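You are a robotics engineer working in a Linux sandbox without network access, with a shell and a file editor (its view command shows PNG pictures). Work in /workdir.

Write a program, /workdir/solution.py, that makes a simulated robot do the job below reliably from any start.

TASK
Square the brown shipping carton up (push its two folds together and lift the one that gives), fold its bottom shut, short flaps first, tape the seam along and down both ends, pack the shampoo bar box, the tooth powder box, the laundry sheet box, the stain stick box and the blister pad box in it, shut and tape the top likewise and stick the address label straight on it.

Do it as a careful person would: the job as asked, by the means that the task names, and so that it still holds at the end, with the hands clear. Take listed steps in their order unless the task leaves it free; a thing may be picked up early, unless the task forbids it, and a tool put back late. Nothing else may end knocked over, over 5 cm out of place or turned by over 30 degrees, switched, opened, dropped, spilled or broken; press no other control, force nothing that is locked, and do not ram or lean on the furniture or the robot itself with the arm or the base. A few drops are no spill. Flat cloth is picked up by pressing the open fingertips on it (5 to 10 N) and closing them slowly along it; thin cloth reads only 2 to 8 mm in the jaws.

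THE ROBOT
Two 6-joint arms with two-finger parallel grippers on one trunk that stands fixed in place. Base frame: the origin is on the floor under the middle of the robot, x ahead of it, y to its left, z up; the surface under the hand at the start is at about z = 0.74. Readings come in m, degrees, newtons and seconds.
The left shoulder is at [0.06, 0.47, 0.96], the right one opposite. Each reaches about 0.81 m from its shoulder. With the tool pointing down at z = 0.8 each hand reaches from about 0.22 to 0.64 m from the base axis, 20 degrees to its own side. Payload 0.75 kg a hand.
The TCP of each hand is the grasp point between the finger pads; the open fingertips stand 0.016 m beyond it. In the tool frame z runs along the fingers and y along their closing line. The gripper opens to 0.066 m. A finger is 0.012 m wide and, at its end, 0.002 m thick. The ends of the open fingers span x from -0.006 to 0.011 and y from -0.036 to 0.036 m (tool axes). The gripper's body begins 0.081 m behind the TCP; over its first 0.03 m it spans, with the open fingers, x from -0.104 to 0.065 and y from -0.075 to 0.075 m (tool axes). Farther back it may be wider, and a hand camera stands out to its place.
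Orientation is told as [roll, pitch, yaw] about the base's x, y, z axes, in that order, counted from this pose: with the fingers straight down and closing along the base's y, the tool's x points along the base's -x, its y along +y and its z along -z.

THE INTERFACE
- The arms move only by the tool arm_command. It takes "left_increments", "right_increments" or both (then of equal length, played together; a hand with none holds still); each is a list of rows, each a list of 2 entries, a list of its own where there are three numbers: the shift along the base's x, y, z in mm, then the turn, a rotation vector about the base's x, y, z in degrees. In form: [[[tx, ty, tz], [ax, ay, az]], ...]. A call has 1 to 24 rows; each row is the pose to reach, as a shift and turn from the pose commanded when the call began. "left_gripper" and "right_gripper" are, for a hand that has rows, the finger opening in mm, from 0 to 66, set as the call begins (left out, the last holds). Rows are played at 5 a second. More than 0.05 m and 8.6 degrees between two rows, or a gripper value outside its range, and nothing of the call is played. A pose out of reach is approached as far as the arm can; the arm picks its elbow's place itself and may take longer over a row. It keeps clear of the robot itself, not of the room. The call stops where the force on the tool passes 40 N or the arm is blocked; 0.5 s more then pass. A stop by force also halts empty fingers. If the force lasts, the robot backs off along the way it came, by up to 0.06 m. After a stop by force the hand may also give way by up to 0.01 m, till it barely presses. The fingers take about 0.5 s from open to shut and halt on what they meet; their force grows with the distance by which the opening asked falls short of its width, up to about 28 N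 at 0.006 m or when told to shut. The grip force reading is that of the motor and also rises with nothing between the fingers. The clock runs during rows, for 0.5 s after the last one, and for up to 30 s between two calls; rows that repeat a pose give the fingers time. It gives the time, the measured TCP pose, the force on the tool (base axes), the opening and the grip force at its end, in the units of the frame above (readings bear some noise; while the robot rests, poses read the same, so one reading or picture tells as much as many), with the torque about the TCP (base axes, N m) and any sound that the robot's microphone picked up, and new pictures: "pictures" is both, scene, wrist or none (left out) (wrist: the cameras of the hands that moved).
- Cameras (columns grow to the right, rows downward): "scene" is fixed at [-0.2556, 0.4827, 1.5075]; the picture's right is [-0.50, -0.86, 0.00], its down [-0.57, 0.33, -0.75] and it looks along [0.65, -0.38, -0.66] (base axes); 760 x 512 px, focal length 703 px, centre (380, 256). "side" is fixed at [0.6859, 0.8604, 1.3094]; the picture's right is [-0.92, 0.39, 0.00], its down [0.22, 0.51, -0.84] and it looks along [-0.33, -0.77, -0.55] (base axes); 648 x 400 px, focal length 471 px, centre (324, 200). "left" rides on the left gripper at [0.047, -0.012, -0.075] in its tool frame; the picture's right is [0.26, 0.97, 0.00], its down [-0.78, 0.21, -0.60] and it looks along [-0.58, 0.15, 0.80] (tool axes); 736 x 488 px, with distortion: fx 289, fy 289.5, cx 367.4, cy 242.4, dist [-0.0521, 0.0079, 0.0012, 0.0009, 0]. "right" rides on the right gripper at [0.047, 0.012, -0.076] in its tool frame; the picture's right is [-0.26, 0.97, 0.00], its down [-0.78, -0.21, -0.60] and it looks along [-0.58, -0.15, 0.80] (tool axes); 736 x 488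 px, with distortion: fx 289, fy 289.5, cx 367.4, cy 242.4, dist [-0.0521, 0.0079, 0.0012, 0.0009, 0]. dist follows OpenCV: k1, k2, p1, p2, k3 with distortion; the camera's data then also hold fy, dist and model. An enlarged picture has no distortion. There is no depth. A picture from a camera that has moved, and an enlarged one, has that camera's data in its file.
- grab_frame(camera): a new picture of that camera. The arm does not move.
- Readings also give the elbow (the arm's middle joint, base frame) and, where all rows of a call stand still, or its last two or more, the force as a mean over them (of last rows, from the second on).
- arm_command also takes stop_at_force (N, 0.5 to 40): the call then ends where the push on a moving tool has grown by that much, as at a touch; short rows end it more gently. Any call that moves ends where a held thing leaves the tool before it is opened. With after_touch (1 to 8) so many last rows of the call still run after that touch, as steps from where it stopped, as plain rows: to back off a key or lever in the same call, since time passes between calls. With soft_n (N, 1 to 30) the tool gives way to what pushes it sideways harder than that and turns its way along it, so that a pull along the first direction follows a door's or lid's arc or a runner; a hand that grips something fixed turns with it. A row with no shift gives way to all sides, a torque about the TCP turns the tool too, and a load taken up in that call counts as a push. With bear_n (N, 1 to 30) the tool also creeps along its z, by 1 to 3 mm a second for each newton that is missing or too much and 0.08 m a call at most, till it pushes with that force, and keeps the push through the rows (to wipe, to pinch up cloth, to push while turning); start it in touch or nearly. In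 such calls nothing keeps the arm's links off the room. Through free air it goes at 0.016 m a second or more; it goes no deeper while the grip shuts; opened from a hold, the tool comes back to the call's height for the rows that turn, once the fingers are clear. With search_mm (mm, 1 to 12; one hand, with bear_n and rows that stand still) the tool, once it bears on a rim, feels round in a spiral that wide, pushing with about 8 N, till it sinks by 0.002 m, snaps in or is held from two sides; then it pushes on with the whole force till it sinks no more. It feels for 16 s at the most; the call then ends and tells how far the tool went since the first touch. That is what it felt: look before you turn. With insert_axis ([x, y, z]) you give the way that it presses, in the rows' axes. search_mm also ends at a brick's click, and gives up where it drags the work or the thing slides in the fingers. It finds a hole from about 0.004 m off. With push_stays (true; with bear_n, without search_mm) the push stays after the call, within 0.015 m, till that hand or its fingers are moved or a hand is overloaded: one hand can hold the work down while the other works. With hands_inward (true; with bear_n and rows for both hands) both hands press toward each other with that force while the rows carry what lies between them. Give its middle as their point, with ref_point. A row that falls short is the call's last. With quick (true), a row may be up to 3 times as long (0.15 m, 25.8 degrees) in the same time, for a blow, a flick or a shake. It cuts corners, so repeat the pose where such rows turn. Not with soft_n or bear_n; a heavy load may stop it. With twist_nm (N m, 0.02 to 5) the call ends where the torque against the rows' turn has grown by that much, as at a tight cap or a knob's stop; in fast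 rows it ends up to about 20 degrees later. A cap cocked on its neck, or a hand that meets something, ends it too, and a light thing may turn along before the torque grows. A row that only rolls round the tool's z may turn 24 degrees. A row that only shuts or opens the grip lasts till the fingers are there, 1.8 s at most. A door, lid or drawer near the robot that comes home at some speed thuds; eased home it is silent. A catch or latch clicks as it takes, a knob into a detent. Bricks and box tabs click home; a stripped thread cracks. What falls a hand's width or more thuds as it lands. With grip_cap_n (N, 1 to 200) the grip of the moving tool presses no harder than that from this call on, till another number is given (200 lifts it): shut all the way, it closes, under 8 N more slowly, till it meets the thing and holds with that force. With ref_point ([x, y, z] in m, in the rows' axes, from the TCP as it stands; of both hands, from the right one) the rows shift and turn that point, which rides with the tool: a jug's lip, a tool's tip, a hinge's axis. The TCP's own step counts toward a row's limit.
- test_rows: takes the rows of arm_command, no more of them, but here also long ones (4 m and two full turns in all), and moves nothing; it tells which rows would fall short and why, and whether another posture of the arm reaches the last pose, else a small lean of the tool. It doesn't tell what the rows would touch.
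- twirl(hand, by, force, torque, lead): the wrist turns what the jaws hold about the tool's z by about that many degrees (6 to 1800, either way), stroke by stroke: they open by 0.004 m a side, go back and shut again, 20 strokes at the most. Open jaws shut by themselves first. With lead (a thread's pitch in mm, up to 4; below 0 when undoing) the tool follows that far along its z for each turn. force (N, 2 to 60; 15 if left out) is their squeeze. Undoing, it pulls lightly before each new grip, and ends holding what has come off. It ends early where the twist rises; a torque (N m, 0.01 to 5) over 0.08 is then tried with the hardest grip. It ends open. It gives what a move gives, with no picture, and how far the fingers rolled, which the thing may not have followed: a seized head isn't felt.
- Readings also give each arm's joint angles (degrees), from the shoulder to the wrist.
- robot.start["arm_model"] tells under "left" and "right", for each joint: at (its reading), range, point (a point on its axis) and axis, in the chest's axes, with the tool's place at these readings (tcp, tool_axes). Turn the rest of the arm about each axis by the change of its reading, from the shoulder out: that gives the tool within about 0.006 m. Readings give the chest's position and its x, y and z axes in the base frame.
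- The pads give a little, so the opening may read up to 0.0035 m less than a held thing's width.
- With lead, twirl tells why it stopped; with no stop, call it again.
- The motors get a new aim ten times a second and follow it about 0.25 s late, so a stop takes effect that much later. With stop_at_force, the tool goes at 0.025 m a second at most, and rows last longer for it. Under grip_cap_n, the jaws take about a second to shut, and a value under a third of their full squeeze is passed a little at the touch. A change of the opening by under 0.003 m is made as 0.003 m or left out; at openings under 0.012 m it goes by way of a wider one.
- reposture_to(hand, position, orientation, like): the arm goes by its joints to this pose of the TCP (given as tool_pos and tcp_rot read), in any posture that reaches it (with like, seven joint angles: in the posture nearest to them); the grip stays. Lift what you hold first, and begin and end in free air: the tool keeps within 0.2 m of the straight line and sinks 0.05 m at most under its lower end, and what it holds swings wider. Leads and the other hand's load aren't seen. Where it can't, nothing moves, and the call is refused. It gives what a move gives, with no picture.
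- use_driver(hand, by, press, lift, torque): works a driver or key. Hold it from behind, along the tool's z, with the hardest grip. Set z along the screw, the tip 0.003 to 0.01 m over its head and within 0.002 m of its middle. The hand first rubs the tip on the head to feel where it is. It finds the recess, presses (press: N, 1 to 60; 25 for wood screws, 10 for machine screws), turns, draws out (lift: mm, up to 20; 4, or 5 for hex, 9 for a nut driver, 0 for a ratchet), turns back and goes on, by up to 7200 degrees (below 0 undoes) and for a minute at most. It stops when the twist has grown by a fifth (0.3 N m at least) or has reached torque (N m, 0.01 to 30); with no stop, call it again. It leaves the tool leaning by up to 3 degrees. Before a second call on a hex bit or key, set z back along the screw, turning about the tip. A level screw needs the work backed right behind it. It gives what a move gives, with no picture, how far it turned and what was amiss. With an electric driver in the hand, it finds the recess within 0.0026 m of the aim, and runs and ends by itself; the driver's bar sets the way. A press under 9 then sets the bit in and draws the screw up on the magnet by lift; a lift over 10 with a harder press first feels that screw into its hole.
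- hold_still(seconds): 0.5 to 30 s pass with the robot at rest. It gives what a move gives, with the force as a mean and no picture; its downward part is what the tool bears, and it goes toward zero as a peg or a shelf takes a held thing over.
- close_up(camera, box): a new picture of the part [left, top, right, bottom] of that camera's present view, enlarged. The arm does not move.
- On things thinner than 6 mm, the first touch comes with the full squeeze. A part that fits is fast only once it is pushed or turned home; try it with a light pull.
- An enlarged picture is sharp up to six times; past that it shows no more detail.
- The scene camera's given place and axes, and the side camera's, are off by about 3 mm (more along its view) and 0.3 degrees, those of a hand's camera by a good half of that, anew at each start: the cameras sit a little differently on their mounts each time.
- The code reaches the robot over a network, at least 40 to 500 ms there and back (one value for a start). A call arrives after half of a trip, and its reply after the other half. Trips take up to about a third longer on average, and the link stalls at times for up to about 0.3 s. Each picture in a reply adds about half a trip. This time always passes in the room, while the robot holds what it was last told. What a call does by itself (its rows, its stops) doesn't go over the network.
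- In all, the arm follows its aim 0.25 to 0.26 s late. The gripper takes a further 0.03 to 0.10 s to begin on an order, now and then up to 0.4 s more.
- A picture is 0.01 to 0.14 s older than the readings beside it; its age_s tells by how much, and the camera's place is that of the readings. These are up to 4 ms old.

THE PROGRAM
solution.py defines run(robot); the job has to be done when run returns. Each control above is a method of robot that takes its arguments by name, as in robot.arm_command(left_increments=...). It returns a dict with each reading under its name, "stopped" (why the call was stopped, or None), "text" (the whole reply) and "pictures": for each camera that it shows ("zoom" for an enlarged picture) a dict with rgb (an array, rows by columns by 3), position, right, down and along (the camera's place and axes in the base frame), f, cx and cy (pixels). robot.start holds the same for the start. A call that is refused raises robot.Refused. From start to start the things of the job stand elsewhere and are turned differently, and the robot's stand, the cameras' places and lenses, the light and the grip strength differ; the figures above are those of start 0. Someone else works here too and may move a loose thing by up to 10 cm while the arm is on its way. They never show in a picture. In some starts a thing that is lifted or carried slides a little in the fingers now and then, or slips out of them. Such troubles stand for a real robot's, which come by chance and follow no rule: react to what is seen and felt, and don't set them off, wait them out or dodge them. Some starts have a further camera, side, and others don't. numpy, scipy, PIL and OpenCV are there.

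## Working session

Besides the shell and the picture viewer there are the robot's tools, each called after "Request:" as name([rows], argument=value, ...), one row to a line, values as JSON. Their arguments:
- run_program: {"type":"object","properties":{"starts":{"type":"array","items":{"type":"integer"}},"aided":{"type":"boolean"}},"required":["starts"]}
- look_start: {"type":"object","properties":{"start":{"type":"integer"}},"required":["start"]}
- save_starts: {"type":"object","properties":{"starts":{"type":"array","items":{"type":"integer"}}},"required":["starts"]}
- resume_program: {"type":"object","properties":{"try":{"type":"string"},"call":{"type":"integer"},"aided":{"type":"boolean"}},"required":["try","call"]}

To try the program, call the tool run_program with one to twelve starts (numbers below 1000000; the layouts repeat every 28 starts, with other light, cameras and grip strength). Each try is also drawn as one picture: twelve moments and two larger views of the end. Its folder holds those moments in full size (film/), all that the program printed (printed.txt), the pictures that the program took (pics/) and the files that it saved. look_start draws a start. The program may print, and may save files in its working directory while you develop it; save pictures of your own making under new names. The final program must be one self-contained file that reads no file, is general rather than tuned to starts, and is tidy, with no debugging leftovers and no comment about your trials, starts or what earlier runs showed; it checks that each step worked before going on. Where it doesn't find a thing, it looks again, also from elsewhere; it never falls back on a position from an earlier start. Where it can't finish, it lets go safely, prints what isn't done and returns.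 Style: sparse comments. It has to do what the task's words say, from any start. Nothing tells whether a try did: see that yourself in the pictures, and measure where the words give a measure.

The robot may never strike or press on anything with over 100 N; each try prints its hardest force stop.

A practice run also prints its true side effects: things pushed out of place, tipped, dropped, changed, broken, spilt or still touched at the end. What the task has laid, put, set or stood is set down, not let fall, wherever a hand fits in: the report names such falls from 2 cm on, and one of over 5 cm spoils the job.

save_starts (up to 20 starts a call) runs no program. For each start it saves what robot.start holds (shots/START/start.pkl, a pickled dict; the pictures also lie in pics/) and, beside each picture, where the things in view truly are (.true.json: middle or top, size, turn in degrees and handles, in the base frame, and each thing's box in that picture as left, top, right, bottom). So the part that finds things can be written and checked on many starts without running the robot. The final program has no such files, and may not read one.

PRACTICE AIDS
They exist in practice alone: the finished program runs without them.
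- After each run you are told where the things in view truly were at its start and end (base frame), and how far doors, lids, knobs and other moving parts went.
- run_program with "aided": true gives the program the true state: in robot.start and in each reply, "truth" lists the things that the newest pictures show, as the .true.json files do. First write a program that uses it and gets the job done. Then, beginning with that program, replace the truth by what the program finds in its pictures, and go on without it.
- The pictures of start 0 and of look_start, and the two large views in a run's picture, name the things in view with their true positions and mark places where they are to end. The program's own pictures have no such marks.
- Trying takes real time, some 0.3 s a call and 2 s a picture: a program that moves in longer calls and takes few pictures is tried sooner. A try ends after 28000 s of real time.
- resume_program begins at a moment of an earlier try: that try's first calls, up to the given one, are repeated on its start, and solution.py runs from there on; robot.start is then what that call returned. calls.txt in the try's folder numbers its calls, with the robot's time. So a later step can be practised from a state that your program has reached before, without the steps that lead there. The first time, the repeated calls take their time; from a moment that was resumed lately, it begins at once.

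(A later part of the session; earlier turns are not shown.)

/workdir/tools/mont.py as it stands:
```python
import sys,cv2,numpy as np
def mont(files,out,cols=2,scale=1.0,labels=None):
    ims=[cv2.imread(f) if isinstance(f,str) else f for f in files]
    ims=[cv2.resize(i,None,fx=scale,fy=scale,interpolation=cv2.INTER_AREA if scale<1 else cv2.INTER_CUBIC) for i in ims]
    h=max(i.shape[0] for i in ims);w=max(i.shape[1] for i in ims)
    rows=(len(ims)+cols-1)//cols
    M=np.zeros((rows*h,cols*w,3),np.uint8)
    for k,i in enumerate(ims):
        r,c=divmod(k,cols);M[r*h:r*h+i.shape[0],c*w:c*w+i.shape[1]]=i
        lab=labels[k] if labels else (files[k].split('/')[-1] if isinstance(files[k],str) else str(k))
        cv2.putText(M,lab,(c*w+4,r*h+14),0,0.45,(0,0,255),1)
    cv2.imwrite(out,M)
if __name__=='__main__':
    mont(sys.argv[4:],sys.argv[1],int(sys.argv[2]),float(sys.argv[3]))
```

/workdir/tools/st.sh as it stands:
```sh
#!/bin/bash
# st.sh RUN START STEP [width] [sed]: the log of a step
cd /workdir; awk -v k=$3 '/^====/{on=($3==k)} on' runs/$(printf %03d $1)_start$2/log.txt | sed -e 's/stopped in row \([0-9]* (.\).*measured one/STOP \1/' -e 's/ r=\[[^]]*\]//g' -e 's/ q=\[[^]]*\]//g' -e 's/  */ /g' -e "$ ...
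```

View /workdir/view/m.png

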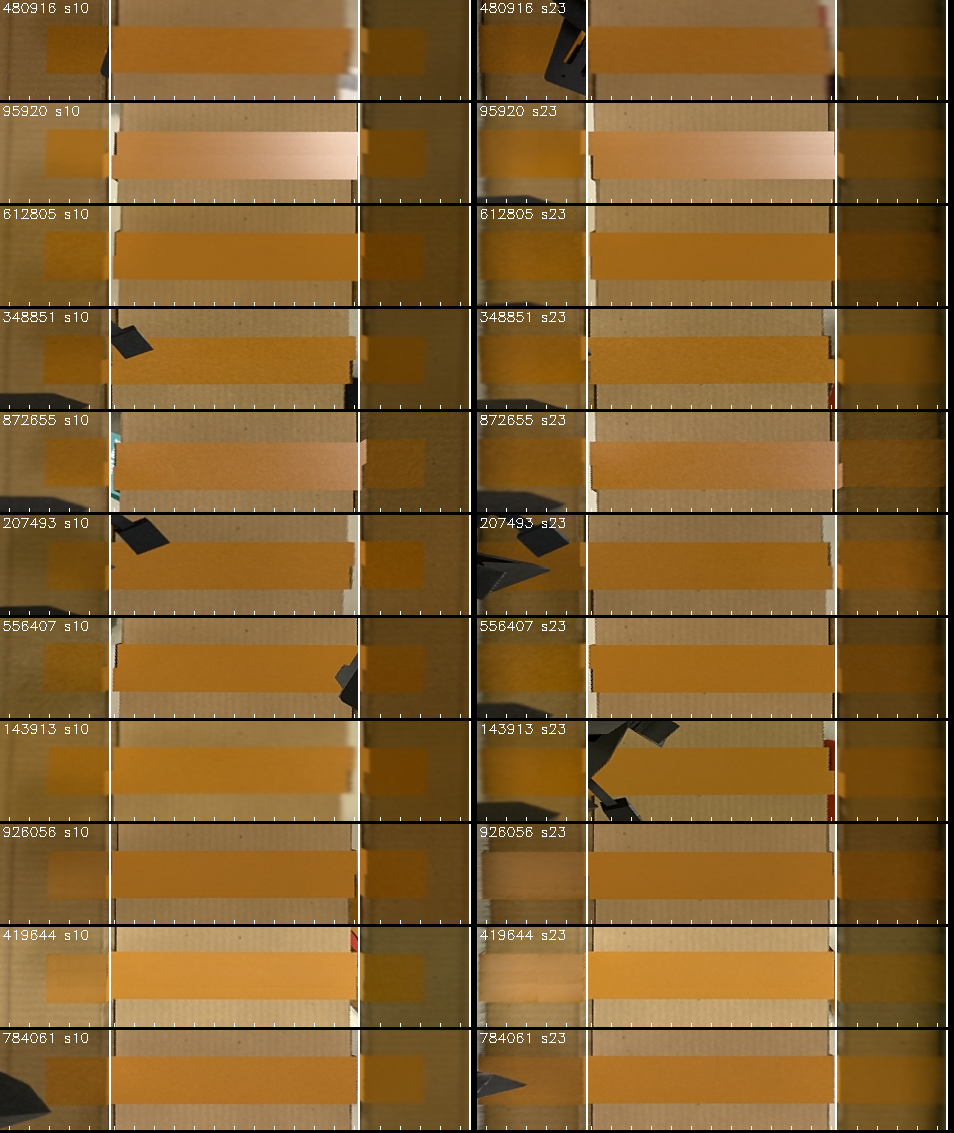

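```bash
cd /workdir && ls runs/075_start731125/pics | grep png | tr '\n' ' ' | cut -c1-1500; echo; cat tools/pic.py; tools/st.sh 75 731125 8 170 | head -60
```

```text
000_left.png 000_right.png 000_scene.png 000_side.png 001_scene.png 002_scene.png 004_left.png 005_right.png 008_left.png 009_right.png 011_left.png 012_right.png 015_left.png 016_right.png 017_scene.png 021_left.png 022_right.png 024_left.png 026_right.png 028_left.png 029_right.png 033_right.png 036_right.png 049_scene.png 051_left.png 055_left.png 057_left.png 070_scene.png 072_left.png 075_left.png 077_zoom.png 078_left.png 079_right.png 090_zoom.png 091_left.png 092_right.png 096_zoom.png 097_left.png 098_right.png 127_zoom.png 128_left.png 129_right.png 142_zoom.png 143_left.png 144_right.png 154_zoom.png 155_left.png 156_right.png 172_zoom.png 173_left.png 174_right.png 183_zoom.png 184_left.png 186_right.png 188_zoom.png 189_right.png 192_right.png 197_scene.png 202_zoom.png 203_left.png 204_right.png 206_zoom.png 207_right.png 210_zoom.png 211_right.png 213_zoom.png 214_right.png 216_zoom.png 217_right.png 219_zoom.png 220_right.png 222_zoom.png 223_right.png 228_right.png 229_scene.png 234_zoom.png 235_left.png 236_right.png 238_zoom.png 239_right.png 241_zoom.png 242_right.png 245_zoom.png 246_right.png 249_zoom.png 250_right.png 252_zoom.png 253_right.png 257_zoom.png 258_right.png 260_zoom.png 261_right.png 263_zoom.png 264_right.png 265_scene.png 270_zoom.png 271_left.png 272_right.png 274_zoom.png 275_right.png 277_zoom.png 278_right.png 281_zoom.png 282_right.png 285_zoom.png 286_right.png 287_scene.png 292_zoom.png 293_left.png 294_right.png 296_zoom.png 297_

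"""pic.py RUN START call... : the picture files of these call numbers"""
import sys, glob, os, re
def files(d):
    calls=[l.split() for l in open(d+'/calls.txt')]
    n=[int(c[0]) for c in calls if c[-1] in ('close_up','grab_frame')]
    fs=[f for f in sorted(glob.glob(d+'/pics/*.png'), key=lambda f:int(os.path.basename(f).split('_')[0])) if not os.path.basename(f).startswith('000')]
    return dict(zip(n,fs))
if __name__=='__main__':
    m=files('runs/%03d_start%s'%(int(sys.argv[1]),sys.argv[2])); print(*[m[int(k)] for k in sys.argv[3:]])
==== [157] 8 tape the bottom's first half t=259 rt=752
[158] see_gun:7 | r [267 -320 989] d=[-0.3 -0.7 0.2] F=[5 1 2] w=65.8 # f=?/?/?/?
 see find_gun [368, -300, 769]/-2
[161] take_gun:7 | r [291 -315 860] d=[0.9 0.2 0.3] F=[1 1 4] w=59.9 # f=?/?/?/?
[162] take_gun:8 | r [290 -315 825] d=[0.0 0.2 0.0] F=[0 1 5] w=59.9 # f=?/?/?/?
 share take_gun 0.83
[164] take_gun:12 | r [290 -315 780] d=[0.1 0.1 0.4] F=[0 1 3] w=59.9 # f=?/?/?/?
[165] take_gun:13 | r [289 -315 780] d=[-0.8 0.6 -0.2] F=[0 2 4] w=21.6 # f=?/?/?/?
[166] take_gun:22 STOP 11 (r | r [287 -316 925] d=[-0.0 -0.0 -0.0] F=[0 0 0] w=0.0 # f=?/?/?/?
!!!! [166] tape the bottom's first half: the arms were stopped: STOP 11 (r
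==== [166] 8 recover t=278 rt=818
[168] back_off:2 | l [358 84 943] d=[0.7 0.0 0.2] F=[-2 1 5] w=50.4 | r [287 -317 925] d=[0.1 -0.2 0.1] F=[-2 0 0] w=0.0 # f=?/?/?/?
[169] open_free_hands:3 | l [358 84 943] d=[0.7 -0.0 0.2] F=[-1 0 6] w=50.4 | r [287 -317 924] d=[0.3 -0.5 -1.4] F=[2 1 4] w=49.8 # f=?/?/?/?
[170] back_off:14 | l [355 105 1071] d=[-0.5 1.3 -3.8] F=[1 -1 -4] w=50.4 | r [275 -317 1061] d=[-1.7 -1.1 -3.0] F=[0 1 -6] w=49.8 # f=?/?/?/?
[171] see_carton:2 | l [297 271 1087] d=[-2.1 -1.5 0.0] F=[6 0 2] w=66.1 | r [300 -288 1088] d=[0.9 -0.4 1.2] F=[0 1 2] w=65.8 # f=?/?/?/?
 see find_carton [359, 3, 877]/-82 corner 91 flaps [53, 82, 52, 83]
[175] see_gun:6 | r [228 -318 991] d=[2.0 0.4 1.4] F=[4 4 3] w=65.8 # f=?/?/?/?
[178] see_gun:7 | r [133 -372 991] d=[0.6 -0.1 1.5] F=[1 1 1] w=65.8 # f=?/?/?/?
 see find_gun NONE
[181] see_gun:7 | r [203 -401 1040] d=[0.5 0.8 0.5] F=[-3 -1 -5] w=65.8 # f=?/?/?/?
 see find_gun [302, -316, 769]/-8
[184] see_gun:6 | r [204 -334 991] d=[1.8 1.5 2.1] F=[0 0 3] w=65.8 # f=?/?/?/?
[187] see_gun:7 | r [134 -367 991] d=[2.2 1.1 2.2] F=[3 5 2] w=65.8 # f=?/?/?/?
 see find_gun NONE
[190] see_gun:7 | r [203 -396 1039] d=[1.1 1.5 0.3] F=[-4 -2 -5] w=65.8 # f=?/?/?/?
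 see find_gun [303, -316, 769]/-7
[193] take_gun:7 | r [232 -326 862] d=[2.0 0.7 1.1] F=[2 2 3] w=59.6 # f=?/?/?/?
[194] take_gun:8 | r [231 -327 827] d=[1.3 -0.2 0.6] F=[1 0 4] w=59.9 # f=?/?/?/?
[195] take_gun:9 | r [231 -325 827] d=[1.1 1.1 0.7] F=[2 2 1] w=59.9 # f=?/?/?/?
 share take_gun 0.06
!!!! [196] recover: the tape gun has been moved
==== [196] 8 recover t=311 rt=938
[198] back_off:2 | l [295 271 1086] d=[-3.6 -1.1 -1.0] F=[1 -1 0] w=66.1 | r [230 -325 827] d=[0.8 1.1 0.6] F=[1 1 2] w=59.6 # f=?/?/?/?
[199] open_free_hands:3 | l [295 271 1087] d=[-3.4 -1.6 -0.1] F=[0 -1 2] w=50.1 | r [230 -325 826] d=[0.7 1.0 0.4] F=[2 1 1] w=49.8 # f=?/?/?/?
[200] back_off:14 | l [297 271 1099] d=[-2.1 -1.7 -1.0] F=[2 -1 -4] w=50.1 | r [232 -327 981] d=[1.0 -0.5 0.8] F=[0 0 -6] w=49.8 # f=?/?/?/?
[201] see_carton:2 | l [297 281 1087] d=[-1.4 -2.2 -0.4] F=[-1 -2 3] w=66.1 | r [299 -277 1086] d=[0.4 -0.1 -0.7] F=[-4 0 -3] w=65.8 # f=?/?/?/?
 see find_carton [359, 3, 877]/-82 corner 90 flaps [53, 84, 52, 83]
[205] see_gun:6 | r [205 -336 991] d=[2.0 -0.3 1.9] F=[3 2 2] w=65.8 # f=?/?/?/?
[208] see_gun:7 | r [133 -359 990] d=[0.7 0.9 1.4] F=[2 5 2] w=65.8 # f=?/?/?/?
 see find_gun NONE
[211] see_gun:7 | r [202 -389 1039] d=[-0.2 0.5 0.1] F=[-4 -1 -5] w=65.8 # f=?/?/?/?
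 see find_gun NONE
[215] see_gun:7 | r [83 -300 1090] d=[0.7 0.4 1.5] F=[1 2 -2] w=65.8 # f=?/?/?/?
 see find_gun [311, -322, 769]/8
[218] see_gun:6 | r [212 -341 990] d=[0.8 1.2 0.6] F=[0 4 3] w=65.8 # f=?/?/?/?
[222] see_gun:7 | r [149 -431 991] d=[1.4 1.0 1.4] F=[2 0 4] w=65.8 # f=?/?/?/?
 see find_gun NONE
[225] see_gun:7 | r [219 -462 1039] d=[0.5 0.2 -0.0] F=[-4 2 -4] w=65.8 # f=?/?/?/?
 see find_gun NONE
[228] see_gun:7 | r [99 -373 1090] d=[0.5 -0.5 1.3] F=[1 0 -5] w=65.8 # f=?/?/?/?
 see find_gun NONE
!!!! [230] recover: the tape gun is not to be seen where it should be
==== [230] 8 recover t=356 rt=1084
[232] back_off:2 | l [297 281 1084] d=[-1.8 -2.1 -2.8] F=[0 0 -1] w=66.1 | r [98 -373 1091] d=[0.2 -0.5 1.8] F=[1 0 -4] w=65.8 # f=?/?/?/?
[233] open_free_hands:3 | l [297 281 1085] d=[-1.1 -2.1 -2.0] F=[2 0 1] w=50.1 | r [98 -373 1091] d=[0.3 -0.5 2.0] F=[0 0 -2] w=49.8 # f=?/?/?/?
[234] back_off:14 | l [297 281 1098] d=[-1.5 -1.4 -1.6] F=[0 -1 -5] w=50.1 | r [99 -373 1101] d=[0.6 -0.7 0.8] F=[0 -3 -7] w=49.8 # f=?/?/?/?
[235] see_carton:2 | l [298 282 1087] d=[-0.4 -1.3 0.1] F=[0 1 4] w=66.1 | r [297 -276 1089] d=[-1.3 0.5 1.6] F=[1 -1 4] w=65.8 # f=?/?/?/?
 see find_carton [358, 4, 877]/-81 corner 90 flaps [53, 82, 52, 84]
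[239] see_gun:6 | r [212 -342 990] d=[1.0 0.8 1.4] F=[3 4 2] w=65.8 # f=?/?/?/?
[242] see_gun:7 | r [125 -358 990] d=[1.1 1.4 0.6] F=[1 3 4] w=65.8 # f=?/?/?/?
```

```bash
cd /workdir && python tools/mont.py view/m.png 2 0.8 $(python tools/pic.py 75 731125 163 167 176 177 180 183) && cat src/o_job.py && grep -n "PLATFORM" src/*.py
```

```text
class Job(Packing):
    def __init__(self, robot):
        super().__init__(robot)
        self.squaring = cycle(SQUARING)
        self.gun_place, self.grip, self.label_turn = None, HANGING, None

    def steps(self):
        def closing(side):
            return [(f"fold the {side}'s short flaps", self.fold_short), (f"bend the {side}'s long flaps in", self.break_long),
                    (f"shut the {side}", self.shut_long), (f"tape the {side}'s first half", self.tape_half),
                    ("turn the carton", partial(self.shove, -180)), (f"tape the {side}'s second half", self.tape_half)]

        return [("learn the arms", self.learn_arms), ("find the things", self.survey), ("make room", self.make_room),
                ("square the carton up", self.square), ("stand it on end", self.stand), *closing("bottom"),
                ("lay the carton over", self.lay_over), ("set it upright", self.set_upright),
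                *[(f"pack the {name} box", partial(self.pack, name)) for name in STOWAGE], *closing("top"),
                ("lay the label on", self.lay_label), ("press it down", self.press_label)]

    def open_free_hands(self, jaws):
        free = [name for name, arm in self.arms.items() if not arm.cargo]
        if free:
            self.move(grip=dict.fromkeys(free, jaws), rest=2, may_stop=True, grip_cap_n=200)

    def back_off(self):
        """Take the hands away from whatever they touch."""
        self.move(push=each(0), rest=2, may_stop=True)
        for arm in self.arms.values():
            if arm.cargo not in (None, "label") and arm.width < 0.012:
                if arm.cargo == "gun":
                    self.gun_fell, self.gun = True, level(*(arm.pose @ self.grip.p)[:2], GUN_LEVEL, self.gun.yaw)
                arm.empty()
        self.open_free_hands(50)
        ways = []
        for arm in self.arms.values():
            back = arm.goal.moved((0.01 * Z - 0.03 * arm.goal.R[:, 2]) * (arm.goal.p[2] < 1.02))
            rise = max(np.clip(back.p[2] + 0.1, 0.98, 1.1) - back.p[2], 0)
            ways.append([back, arm.drawn_in(back.moved(rise * Z))])
        if self.move(*ways, speed=0.08, may_stop=True):
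            self.left.make_sure()
            self.right.make_sure()

    def unload(self):
        """Put back what the hands hold."""
        for arm in self.arms.values():
            if arm.cargo == "gun":
                self.put_gun()
            if arm.cargo in self.boxes:
                self.put_down(arm, self.boxes[arm.cargo])

    def recover(self, before):
        """Free the hands and see how things stand. The carton may still be as it was before the step."""
        self.back_off()
        self.unload()
        if self.carton:
            try:
                self.see_carton(skew=15 if self.flat else 5, flaps=15, others=[before] if before else [])
            except Trouble:
                self.carton = None if self.flat else self.carton
                raise
        if self.gun_fell:
            self.see_gun()
            if self.gun_place and np.any(np.array(self.gun.gap(self.gun_place)) > (0.02, 10)):
                self.take_gun()
                self.put_gun()
            self.gun_fell = False

    def attempt(self, step):
        """Gives None once the step has worked, else what went wrong last."""
        before = self.carton
        for k in range(5):
            try:
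                if k:
                    self.recover(before)
                step()
                return None
            except (Trouble, self.robot.Refused) as trouble:
                why = str(trouble)
        return why

    def let_go(self):
        """Put back what the hands hold, or else lower it till it rests."""
        with suppress(Trouble, self.robot.Refused):
            self.back_off()
            self.unload()
        for arm in self.arms.values():
            if arm.cargo:
                low = arm.goal.moved((TABLE + 0.03 - arm.goal.p[2]) * Z)
                self.move(**{arm.name: low}, speed=0.025, may_stop=True, stop_at_force=20)
                arm.empty()
        self.back_off()

    def work(self):
        steps = self.steps()
        for k, (_, step) in enumerate(steps):
            why = self.attempt(step)
            if why:
                with suppress(self.robot.Refused):
                    self.let_go()
                print(f"Gave up: {why}. Not done:", "; ".join(what for what, _ in steps[k:]))
                return


def run(robot):
    Job(robot).work()
src/b_arm.py:70:PLATFORM = Block((-0.2, 0, 0.44), (0.76, 1.6, 0.8))
src/b_arm.py:182:        gaps = np.min([b.distance(points) for b in [*blocks, PLATFORM, self.foot]], 0)
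```

View /workdir/view/m.png

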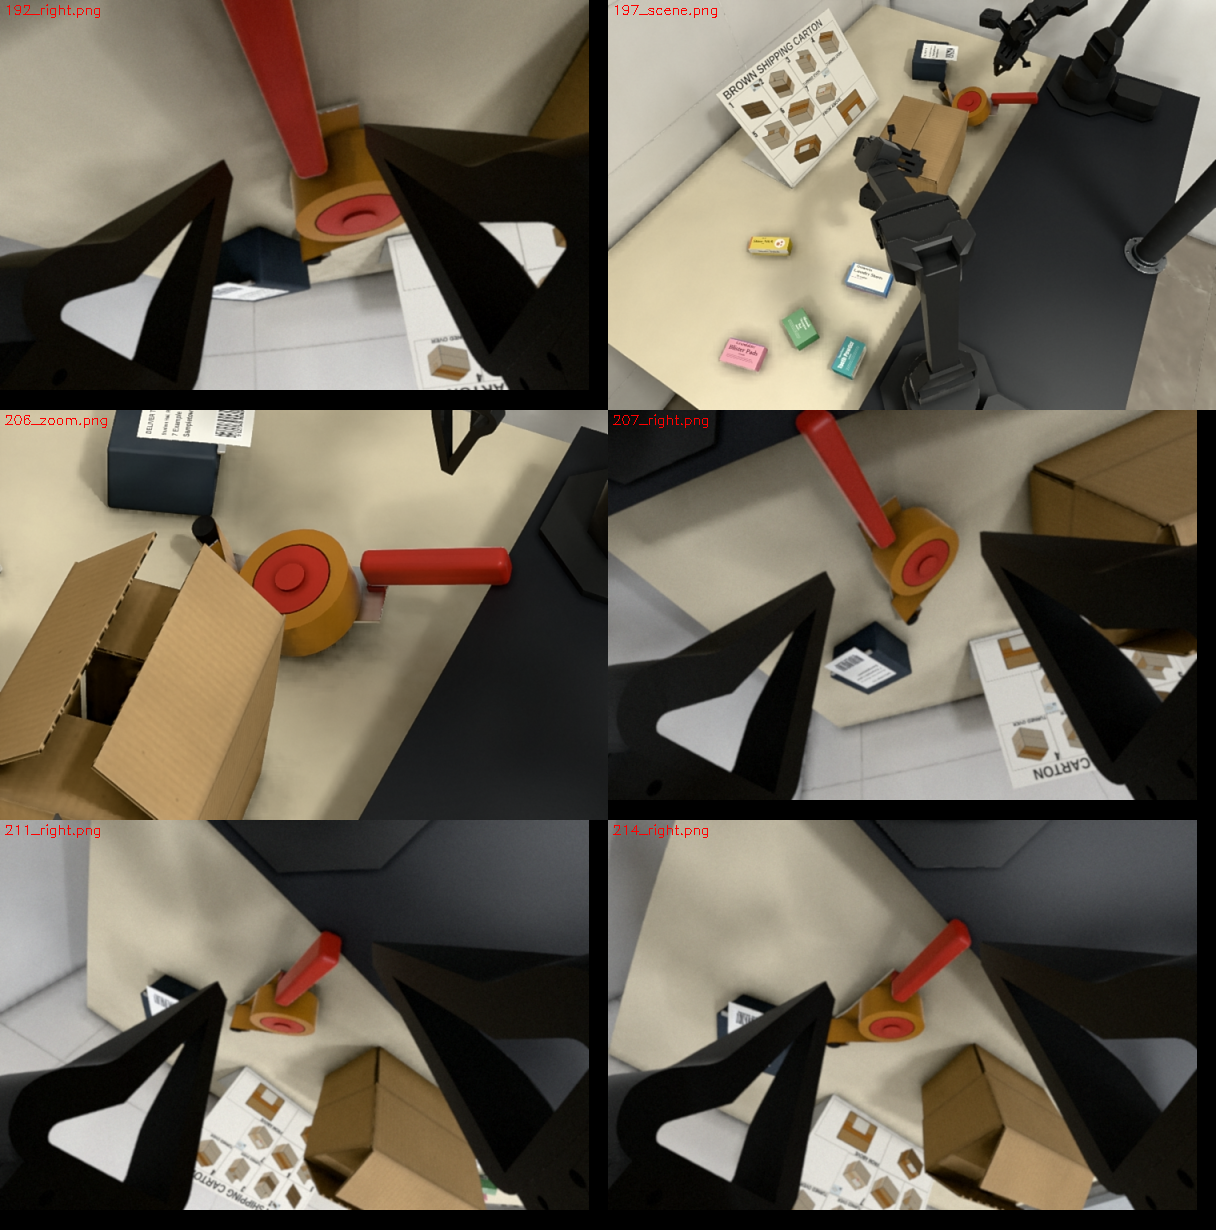

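```bash
cd /workdir && cat src/a_base.py src/e_fit.py && cat exp/drop.py exp/until.py && sed -n 1,60p tools/cases.py
```

```text
"""Erects a flat carton, tapes its bottom, packs five boxes, tapes its top and labels it."""
from contextlib import suppress
from functools import cached_property, partial
from itertools import cycle, islice

import cv2
import numpy as np
from scipy.spatial import cKDTree
from scipy.spatial.transform import Rotation

X, Y, Z = np.eye(3)
TOOL0 = np.diag([-1.0, 1.0, -1.0])
HANDS = ("left", "right")
TABLE = 0.74


def vec(*a):
    return np.array(a, float)


def unit(v):
    v = np.asarray(v, float)
    return v / (np.linalg.norm(v) + 1e-12)


def norm(v):
    return float(np.linalg.norm(v))


def grid(*axes):
    return np.stack(np.meshgrid(*axes, indexing="ij"), -1).reshape(-1, len(axes))


def sincos(degrees):
    return np.sin(np.radians(degrees)), np.cos(np.radians(degrees))


def rot(axis, degrees):
    return from_rotvec(unit(axis) * degrees)


def rotvec(R):
    return Rotation.from_matrix(R).as_rotvec(degrees=True)


def from_rotvec(v):
    return cv2.Rodrigues(np.radians(np.array(v, float)))[0]


def wrap(a, period=360.0):
    return (a + period / 2) % period - period / 2


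def heading(v):
    return float(np.degrees(np.arctan2(v[1], v[0])))


def toward(azimuth, dip=0.0):
    a, d = np.radians([azimuth, dip])
    return vec(np.cos(a) * np.cos(d), np.sin(a) * np.cos(d), -np.sin(d))


class Pose:
    def __init__(self, p, R=None):
        self.p = np.array(p, float)
        self.R = np.eye(3) if R is None else np.array(R, float)

    @property
    def yaw(self):
        return heading(self.R[:, 0])

    def __matmul__(self, o):
        if isinstance(o, Pose):
            return Pose(self.p + self.R @ o.p, self.R @ o.R)
        return np.asarray(o, float) @ self.R.T + self.p

    def inv(self):
        return Pose(-self.R.T @ self.p, self.R.T)

    def moved(self, d):
        return Pose(self.p + d, self.R)

    def turned(self, axis, degrees, about=None):
        R = rot(axis, degrees)
        c = self.p if about is None else np.asarray(about, float)
        return Pose(c + R @ (self.p - c), R @ self.R)

    def blend(self, o, s):
        return Pose(self.p + s * (o.p - self.p), from_rotvec(s * rotvec(o.R @ self.R.T)) @ self.R)

    def gap(self, o):
        return norm(o.p - self.p), norm(rotvec(o.R @ self.R.T))


def level(x, y, z, yaw):
    return Pose((x, y, z), rot(Z, yaw))


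def aim(fingers, closing):
    """Tool axes with z along `fingers` and y as near to `closing` as can be."""
    z = unit(fingers)
    y = unit(np.asarray(closing, float) - z * np.dot(closing, z))
    return np.column_stack([np.cross(y, z), y, z])


def from_rpy(rpy):
    return Rotation.from_euler("xyz", rpy, degrees=True).as_matrix() @ TOOL0


class Block:
    """A cuboid."""

    CORNERS = grid(*[(-0.5, 0.5)] * 3)

    def __init__(self, pose, size):
        self.pose, self.size = pose if isinstance(pose, Pose) else Pose(pose), np.array(size, float)

    def at(self, frame):
        return Block(frame @ self.pose, self.size)

    def distance(self, points):
        d = np.abs((points - self.pose.p) @ self.pose.R) - self.size / 2
        return np.linalg.norm(np.maximum(d, 0), axis=-1) + np.minimum(d.max(-1), 0)

    def corners(self):
        return self.pose @ (self.CORNERS * self.size)
def refine(residuals, x, spread, scale, rounds=2, worth=1):
    """Robust Gauss-Newton fit of x, held near 0 by its spread."""
    x = np.array(x, float)
    for _ in range(rounds):
        r = residuals(x)
        J = np.column_stack([(residuals(x + 0.01 * d) - r) / 0.01 for d in np.eye(len(x))])
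        step = np.zeros(len(x))
        for _ in range(5):
            w = worth / (1 + ((r + J @ step) / scale) ** 2) / scale ** 2
            H = J.T @ (J * w[:, None]) + np.diag(spread ** -2.0)
            step = -np.linalg.solve(H, J.T @ (w * r) + x / spread ** 2)
        x += step
    return x, np.sqrt(np.diag(np.linalg.inv(H)))


class Outline:
    """Points on the edges of some blocks, and where pictures show the rim of their silhouette."""

    def __init__(self, blocks, weights, spacing):
        self.weights, rows = weights, []
        for k, block in enumerate(blocks):
            for axis, bit in enumerate((4, 2, 1)):
                n = round(block.size[axis] / spacing)
                rows += [(8 * k + a, 8 * k + a + bit, (i + 0.5) / n) for a in range(8) if not a & bit for i in range(n)]
        self.a, self.b, self.s = map(np.array, zip(*rows))

    def points(self, blocks):
        corners = np.vstack([b.corners() for b in blocks])
        return corners[self.a] + self.s[:, None] * (corners[self.b] - corners[self.a])

    def rim(self, view, blocks, off):
        """Which points lie on the silhouette's rim, their pixels, outward normals and pixels per mm."""
        corners, points = np.vstack([b.corners() for b in blocks]), self.points(blocks)
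        both, part = np.vstack([points, corners]), np.r_[self.a, :len(corners)] // 8
        depth, px = view.depth(both), view.project(both)
        mask = np.zeros(view.rgb.shape[:2], np.uint8)
        for k in range(len(blocks)):
            hull = px[(part == k) & (depth > 0.02)]
            if len(hull) > 2:
                cv2.fillConvexPoly(mask, cv2.convexHull((16 * hull).astype(np.int32)), 1, shift=4)
        px, depth = px[:len(points)], depth[:len(points)]
        t = view.project(points + 0.01 * (corners[self.b] - corners[self.a])) - px
        n = t[:, ::-1] * (1, -1) / (np.linalg.norm(t, axis=1, keepdims=True) + 1e-9)
        side = np.subtract(*(view.sample(mask, px + d * n, 9, cv2.INTER_NEAREST).astype(int) for d in (-1.7, 1.7)))
        k = np.nonzero((np.abs(side) == 1) & (depth > 0.04))[0]
        zoom = view.f[0] / depth[k] / 1000
        n = n[k] * side[k, None]
        return k, px[k] + zoom[:, None] * off[:2] + n * off[2], n, zoom

    def across(self, view, px, n, steps):
        return self.weights[view.sample(view.kinds, px[:, None] + steps[..., None] * n[:, None], UNSEEN, cv2.INTER_NEAREST)]

    def find(self, view, blocks, off, reach):
        """Look across the rim, as far as `reach` mm, for where the thing's colours give way to others."""
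        k, px, n, zoom = self.rim(view, blocks, off)
        if not len(k):
            return k, px, n, zoom
        pitch = np.maximum(reach * zoom, 3)[:, None] / 12
        steps = np.arange(-19.5, 20) * pitch
        total = np.cumsum(self.across(view, px, n, steps), 1)
        inner, outer = (total[:, 6:-6] - total[:, :-12]) / 6, (total[:, 12:] - total[:, 6:-6]) / 6
        places = steps[:, 6:-6] + pitch / 2
        best, rows = ((inner - outer) * (1 - 0.4 * (places / pitch / 14) ** 2)).argmax(1), np.arange(len(k))
        good = (inner[rows, best] > 0.45) & (outer[rows, best] < -0.45)
        return k[good], (px + places[rows, best, None] * n)[good], n[good], zoom[good]

    def agreement(self, views, blocks, offs):
        """The share of the rim in sight that the pictures bear out, and how many points do."""
        good = bad = 0
        for view, off in zip(views, offs):
            k, px, n, zoom = self.rim(view, blocks, off)
            if len(k):
                inner, outer = self.across(view, px, n, np.maximum(4 * zoom, 2.5)[:, None] * (-1, 1)).T
                good, bad = good + np.sum((inner > 0) & (outer < 0)), bad + np.sum((inner < 0) | (outer > 0.9))
        return good / (good + bad + 3), good


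class Fit:
    """Blocks, placed by some parameters, fitted to their silhouettes. A picture may be a little off or its colours bleed."""

    def __init__(self, views, shape, spread, weights, reach=25, spacing=0.012, foot=1.0):
        outline, m = Outline(shape(np.zeros(len(spread))), weights, spacing), len(spread)
        spread = np.r_[spread, np.ravel([(v.slack, v.slack, 0.7) for v in views])]
        x = np.zeros(len(spread))
        for far in [reach] + [r for r in (40, 25, 15, 9, 5, 4) if r <= reach]:
            blocks = shape(x[:m])
            seen = [outline.find(v, blocks, off, far) for v, off in zip(views, x[m:].reshape(-1, 3))]
            points = outline.points(blocks)
            slopes = np.array([(outline.points(shape(x[:m] + 0.1 * d)) - points) / 0.1 for d in np.eye(m)])

            def residuals(y, x=x):
                moved = points + np.tensordot(y[:m] - x[:m], slopes, 1)
                return np.concatenate([(((v.project(moved[k]) - px) * n).sum(1) + off[2]) / zoom + n @ off[:2]
                                       for v, (k, px, n, zoom), off in zip(views, seen, y[m:].reshape(-1, 3))])

            trust = np.where(points[:, 2] < TABLE + 0.012, foot, 1)
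            worth = np.concatenate([trust[k] * np.minimum(zoom, 1) * 15 / (len(k) + 30) for k, px, n, zoom in seen])
            x, doubt = refine(residuals, x, spread, max(far / 3, 1.5), 1, worth)
        self.x, self.doubt, self.offs = x[:m], doubt[:m], x[m:].reshape(-1, 3)
        self.share, self.support = outline.agreement(views, shape(self.x), self.offs)


class Plan:
    """The table from above, in cells."""

    CELL = 0.004
    XS, YS = np.arange(0.12, 0.92, CELL), np.arange(-0.8, 0.8, CELL)

    @classmethod
    def spots(cls, z):
        return grid(cls.XS, cls.YS, [z]).reshape(len(cls.XS), -1, 3)

    @classmethod
    def evidence(cls, views, weights, z):
        """What the pictures say of each cell at that height. Steep views count most."""
        spots = cls.spots(z)
        votes = np.array([weights[v.kinds_at(spots)] for v in views])
        say = np.array([v.steepness(spots) ** 2 for v in views]) * (votes != 0)
        return ((votes * say).sum(0) / (say.sum(0) + 0.15)).astype(np.float32)

    @classmethod
    def search(cls, evidence, blocks, yaws, count=1, setting=None):
        """The likeliest places (x, y, yaw) for the footprint of the blocks, which stands out from its setting."""
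        radius = max(np.linalg.norm(b.corners()[:, :2], axis=1).max() for b in blocks + [setting or blocks[0]])
        half = int((radius + 0.012) / cls.CELL) + 1
        span, scores = cls.CELL * np.arange(-half, half + 1), []
        for yaw in yaws:
            cells = grid(span, span, [0]) @ rot(Z, yaw)
            gap = lambda b: b.distance(cells + b.pose.p[2] * Z).reshape(len(span), -1)
            off = np.min([gap(b) for b in blocks], 0)
            inside, around = off <= 0, (off > 0) & (gap(setting) < 0 if setting else off < 0.012)
            kernel = inside / inside.sum() - (1 if setting else 0.5) * around / around.sum()
            scores.append(cv2.filter2D(evidence, -1, kernel.astype(np.float32), borderType=cv2.BORDER_CONSTANT))
        best, turn, places = np.max(scores, 0), np.argmax(scores, 0), []
        for _ in range(count):
            i, j = np.unravel_index(best.argmax(), best.shape)
            places.append((cls.XS[i], cls.YS[j], yaws[turn[i, j]]))
            best[max(i - 10, 0):i + 11, max(j - 10, 0):j + 11] = -9
        return places

    @classmethod
    def read(cls, chart, points):
        i, j = (np.clip(np.rint((points[..., k] - axis[0]) / cls.CELL).astype(int), 0, len(axis) - 1)
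                for k, axis in enumerate((cls.XS, cls.YS)))
        return chart[i, j]
HELP = False
plain_steps = Job.steps
def drop_steps(s):
    def flip(k):
        def f():
            if k in s.dropped: return
            s.take_gun(); home = s.gun_place
            other = home.turned(home.R[:, 0], 180).turned(Z, (0, 35, -30)[k]).moved((0, 0.01 * k, 0))
            s.gun_place = other
            try:
                s.swing(right=s.right.goal.turned(s.right.goal.R[:, 2], 180), turn=25)
                s.put_gun()
            finally: s.gun_place = home
            s.dropped.add(k); s.gun_fell = True; s.gun = home.moved((0.05, 0.1, 0))
            raise Trouble("flipped on purpose")
        return f
    s.dropped = set()
    steps = plain_steps(s)
    return steps[:2] + [("flip %d" % k, flip(k)) for k in range(2)] + steps[2:5]
Job.steps = drop_steps
plain_feel = Machine.feel
def feel(s, *arms, **k):
    if len(arms) == 1 and 'ajar' not in s.dropped and sys._getframe(1).f_code.co_name == 'raise_wall':
        s.dropped.add('ajar'); raise Trouble('let go on purpose')
    return plain_feel(s, *arms, **k)
Machine.feel = feel
UNTIL = 3
"""Replays finder calls of runs: cases(RUNS) yields dicts with views, a, k, want."""
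exec(open('/workdir/tools/lib.py').read())
def r0(v,k=1): return np.round(np.array(v)*k).astype(int).tolist()
def back(v):
    if isinstance(v,tuple) and v and v[0] in('Pose','Block','Carton'):
        o=object.__new__(globals()[v[0]]); vars(o).update({k:back(x) for k,x in v[1].items()}); return o
    if isinstance(v,dict): return {k:back(x) for k,x in v.items()}
    return [back(x) for x in v] if isinstance(v,list) else v
def cases(runs,f=None):
    for r in runs:
        for d in sorted(glob.glob('/workdir/runs/%03d_start%s'%((r,'*') if isinstance(r,int) else r))):
            if not os.path.exists(d+'/cases.pkl'): continue
            calls=[int(l.split()[0]) for l in open(d+'/calls.txt') if 'grab' in l or 'close' in l]
            pics=[p for p in sorted(glob.glob(d+'/pics/*.png'),key=lambda p:int(os.path.basename(p).split('_')[0])) if '/000_' not in p]
            where=dict(zip(calls[::-1],pics[::-1])); cache={}
            for i,c in enumerate(pickle.load(open(d+'/cases.pkl','rb'))):
                if f and c['f']!=f: continue
                def views(c=c,where=where,cache=cache):
                    out=[]
                    for m in c['views']:
                        key=m['n'],tuple(np.round(m['table'])),m['slack']
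                        if key not in cache:
                            if len(cache)>20: cache.clear()
                            v=load(where[m['n']]); vars(v).update({k:back(x) if k in('pose','mount') else x for k,x in m.items()}); v.path=where[m['n']]; cache[key]=v
                        out.append(cache[key])
                    return out
                want=back(c['want'])
                if want is not None and c['f'] not in('find_held_gun','calibrate'):
                    if isinstance(want,Pose): want=want.moved(c['err'])
                    else: want.pose=want.pose.moved(c['err'])
                yield dict(c,views=views,a=back(c['a']),k=back(c['k']),want=want,tag='%s#%d s%d'%(d.split('/')[-1].replace('_start','/'),i,c['step']))
P=lambda o:getattr(o,'pose',o)
def judge(c,got):
    w=c['want']
    if w is None: return 'notruth' if not got else 'notruth found %s'%r0(P(got).p,1000),0
    if not got: return 'NONE',99
    d,t=P(got).p-P(w).p,wrap(P(got).yaw-P(w).yaw,180 if c['f']=='find_box' else 360)
    return '%s/%.0f'%(r0(d,1000),t),max(1000*norm(d),1.5*abs(t))
def show(c,got,blocks,cols=3,scale=0.6,kinds=False,crop=None,path='/workdir/view/m.png'):
    imgs=[]
    for v in c['views']():
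        for img in [v.rgb[...,::-1].copy()]+([PAL[v.kinds]] if kinds else []):
            if c['want'] is not None: draw(v,blocks(c['want']),img,(0,255,0))
            if got: draw(v,blocks(got),img,(255,0,255))
            if crop:
                p=P(c['want'] or got).p; px=v.project(p); h=int(crop*v.f[0]/max(v.depth(p),0.05))+5
                if v.depth(p)<0 or (px<0).any() or (px>v.size).any(): continue
                img=cv2.resize(cv2.getRectSubPix(img,(2*h,2*h),tuple(map(float,px))),(300,300),interpolation=cv2.INTER_CUBIC)
            imgs.append(img)
    tile(imgs,cols,path,1 if crop else scale)
if __name__=='__main__':
    f=sys.argv[1]; errs=[]; t0=time.time()
    for c in cases([int(r) if r.isdigit() else (int(r.split('/')[0]),r.split('/')[1]) for r in sys.argv[2:]],f):
        got=globals()[f](c['views'](),*c['a'],**c['k']); s,e=judge(c,got)
        if c['want'] is not None: errs.append(e)
        if e>float(os.environ.get('E',7)): print(c['tag'],c['k'].get('name') or (c['a'][0] if f=='find_box' else ''),len(c['views']()),s)
    print(f,len(errs),'median %.1f'%np.median(errs),'p90 %.1f'%np.percentile(errs,90),'%.0fs'%(time.time()-t0))
```

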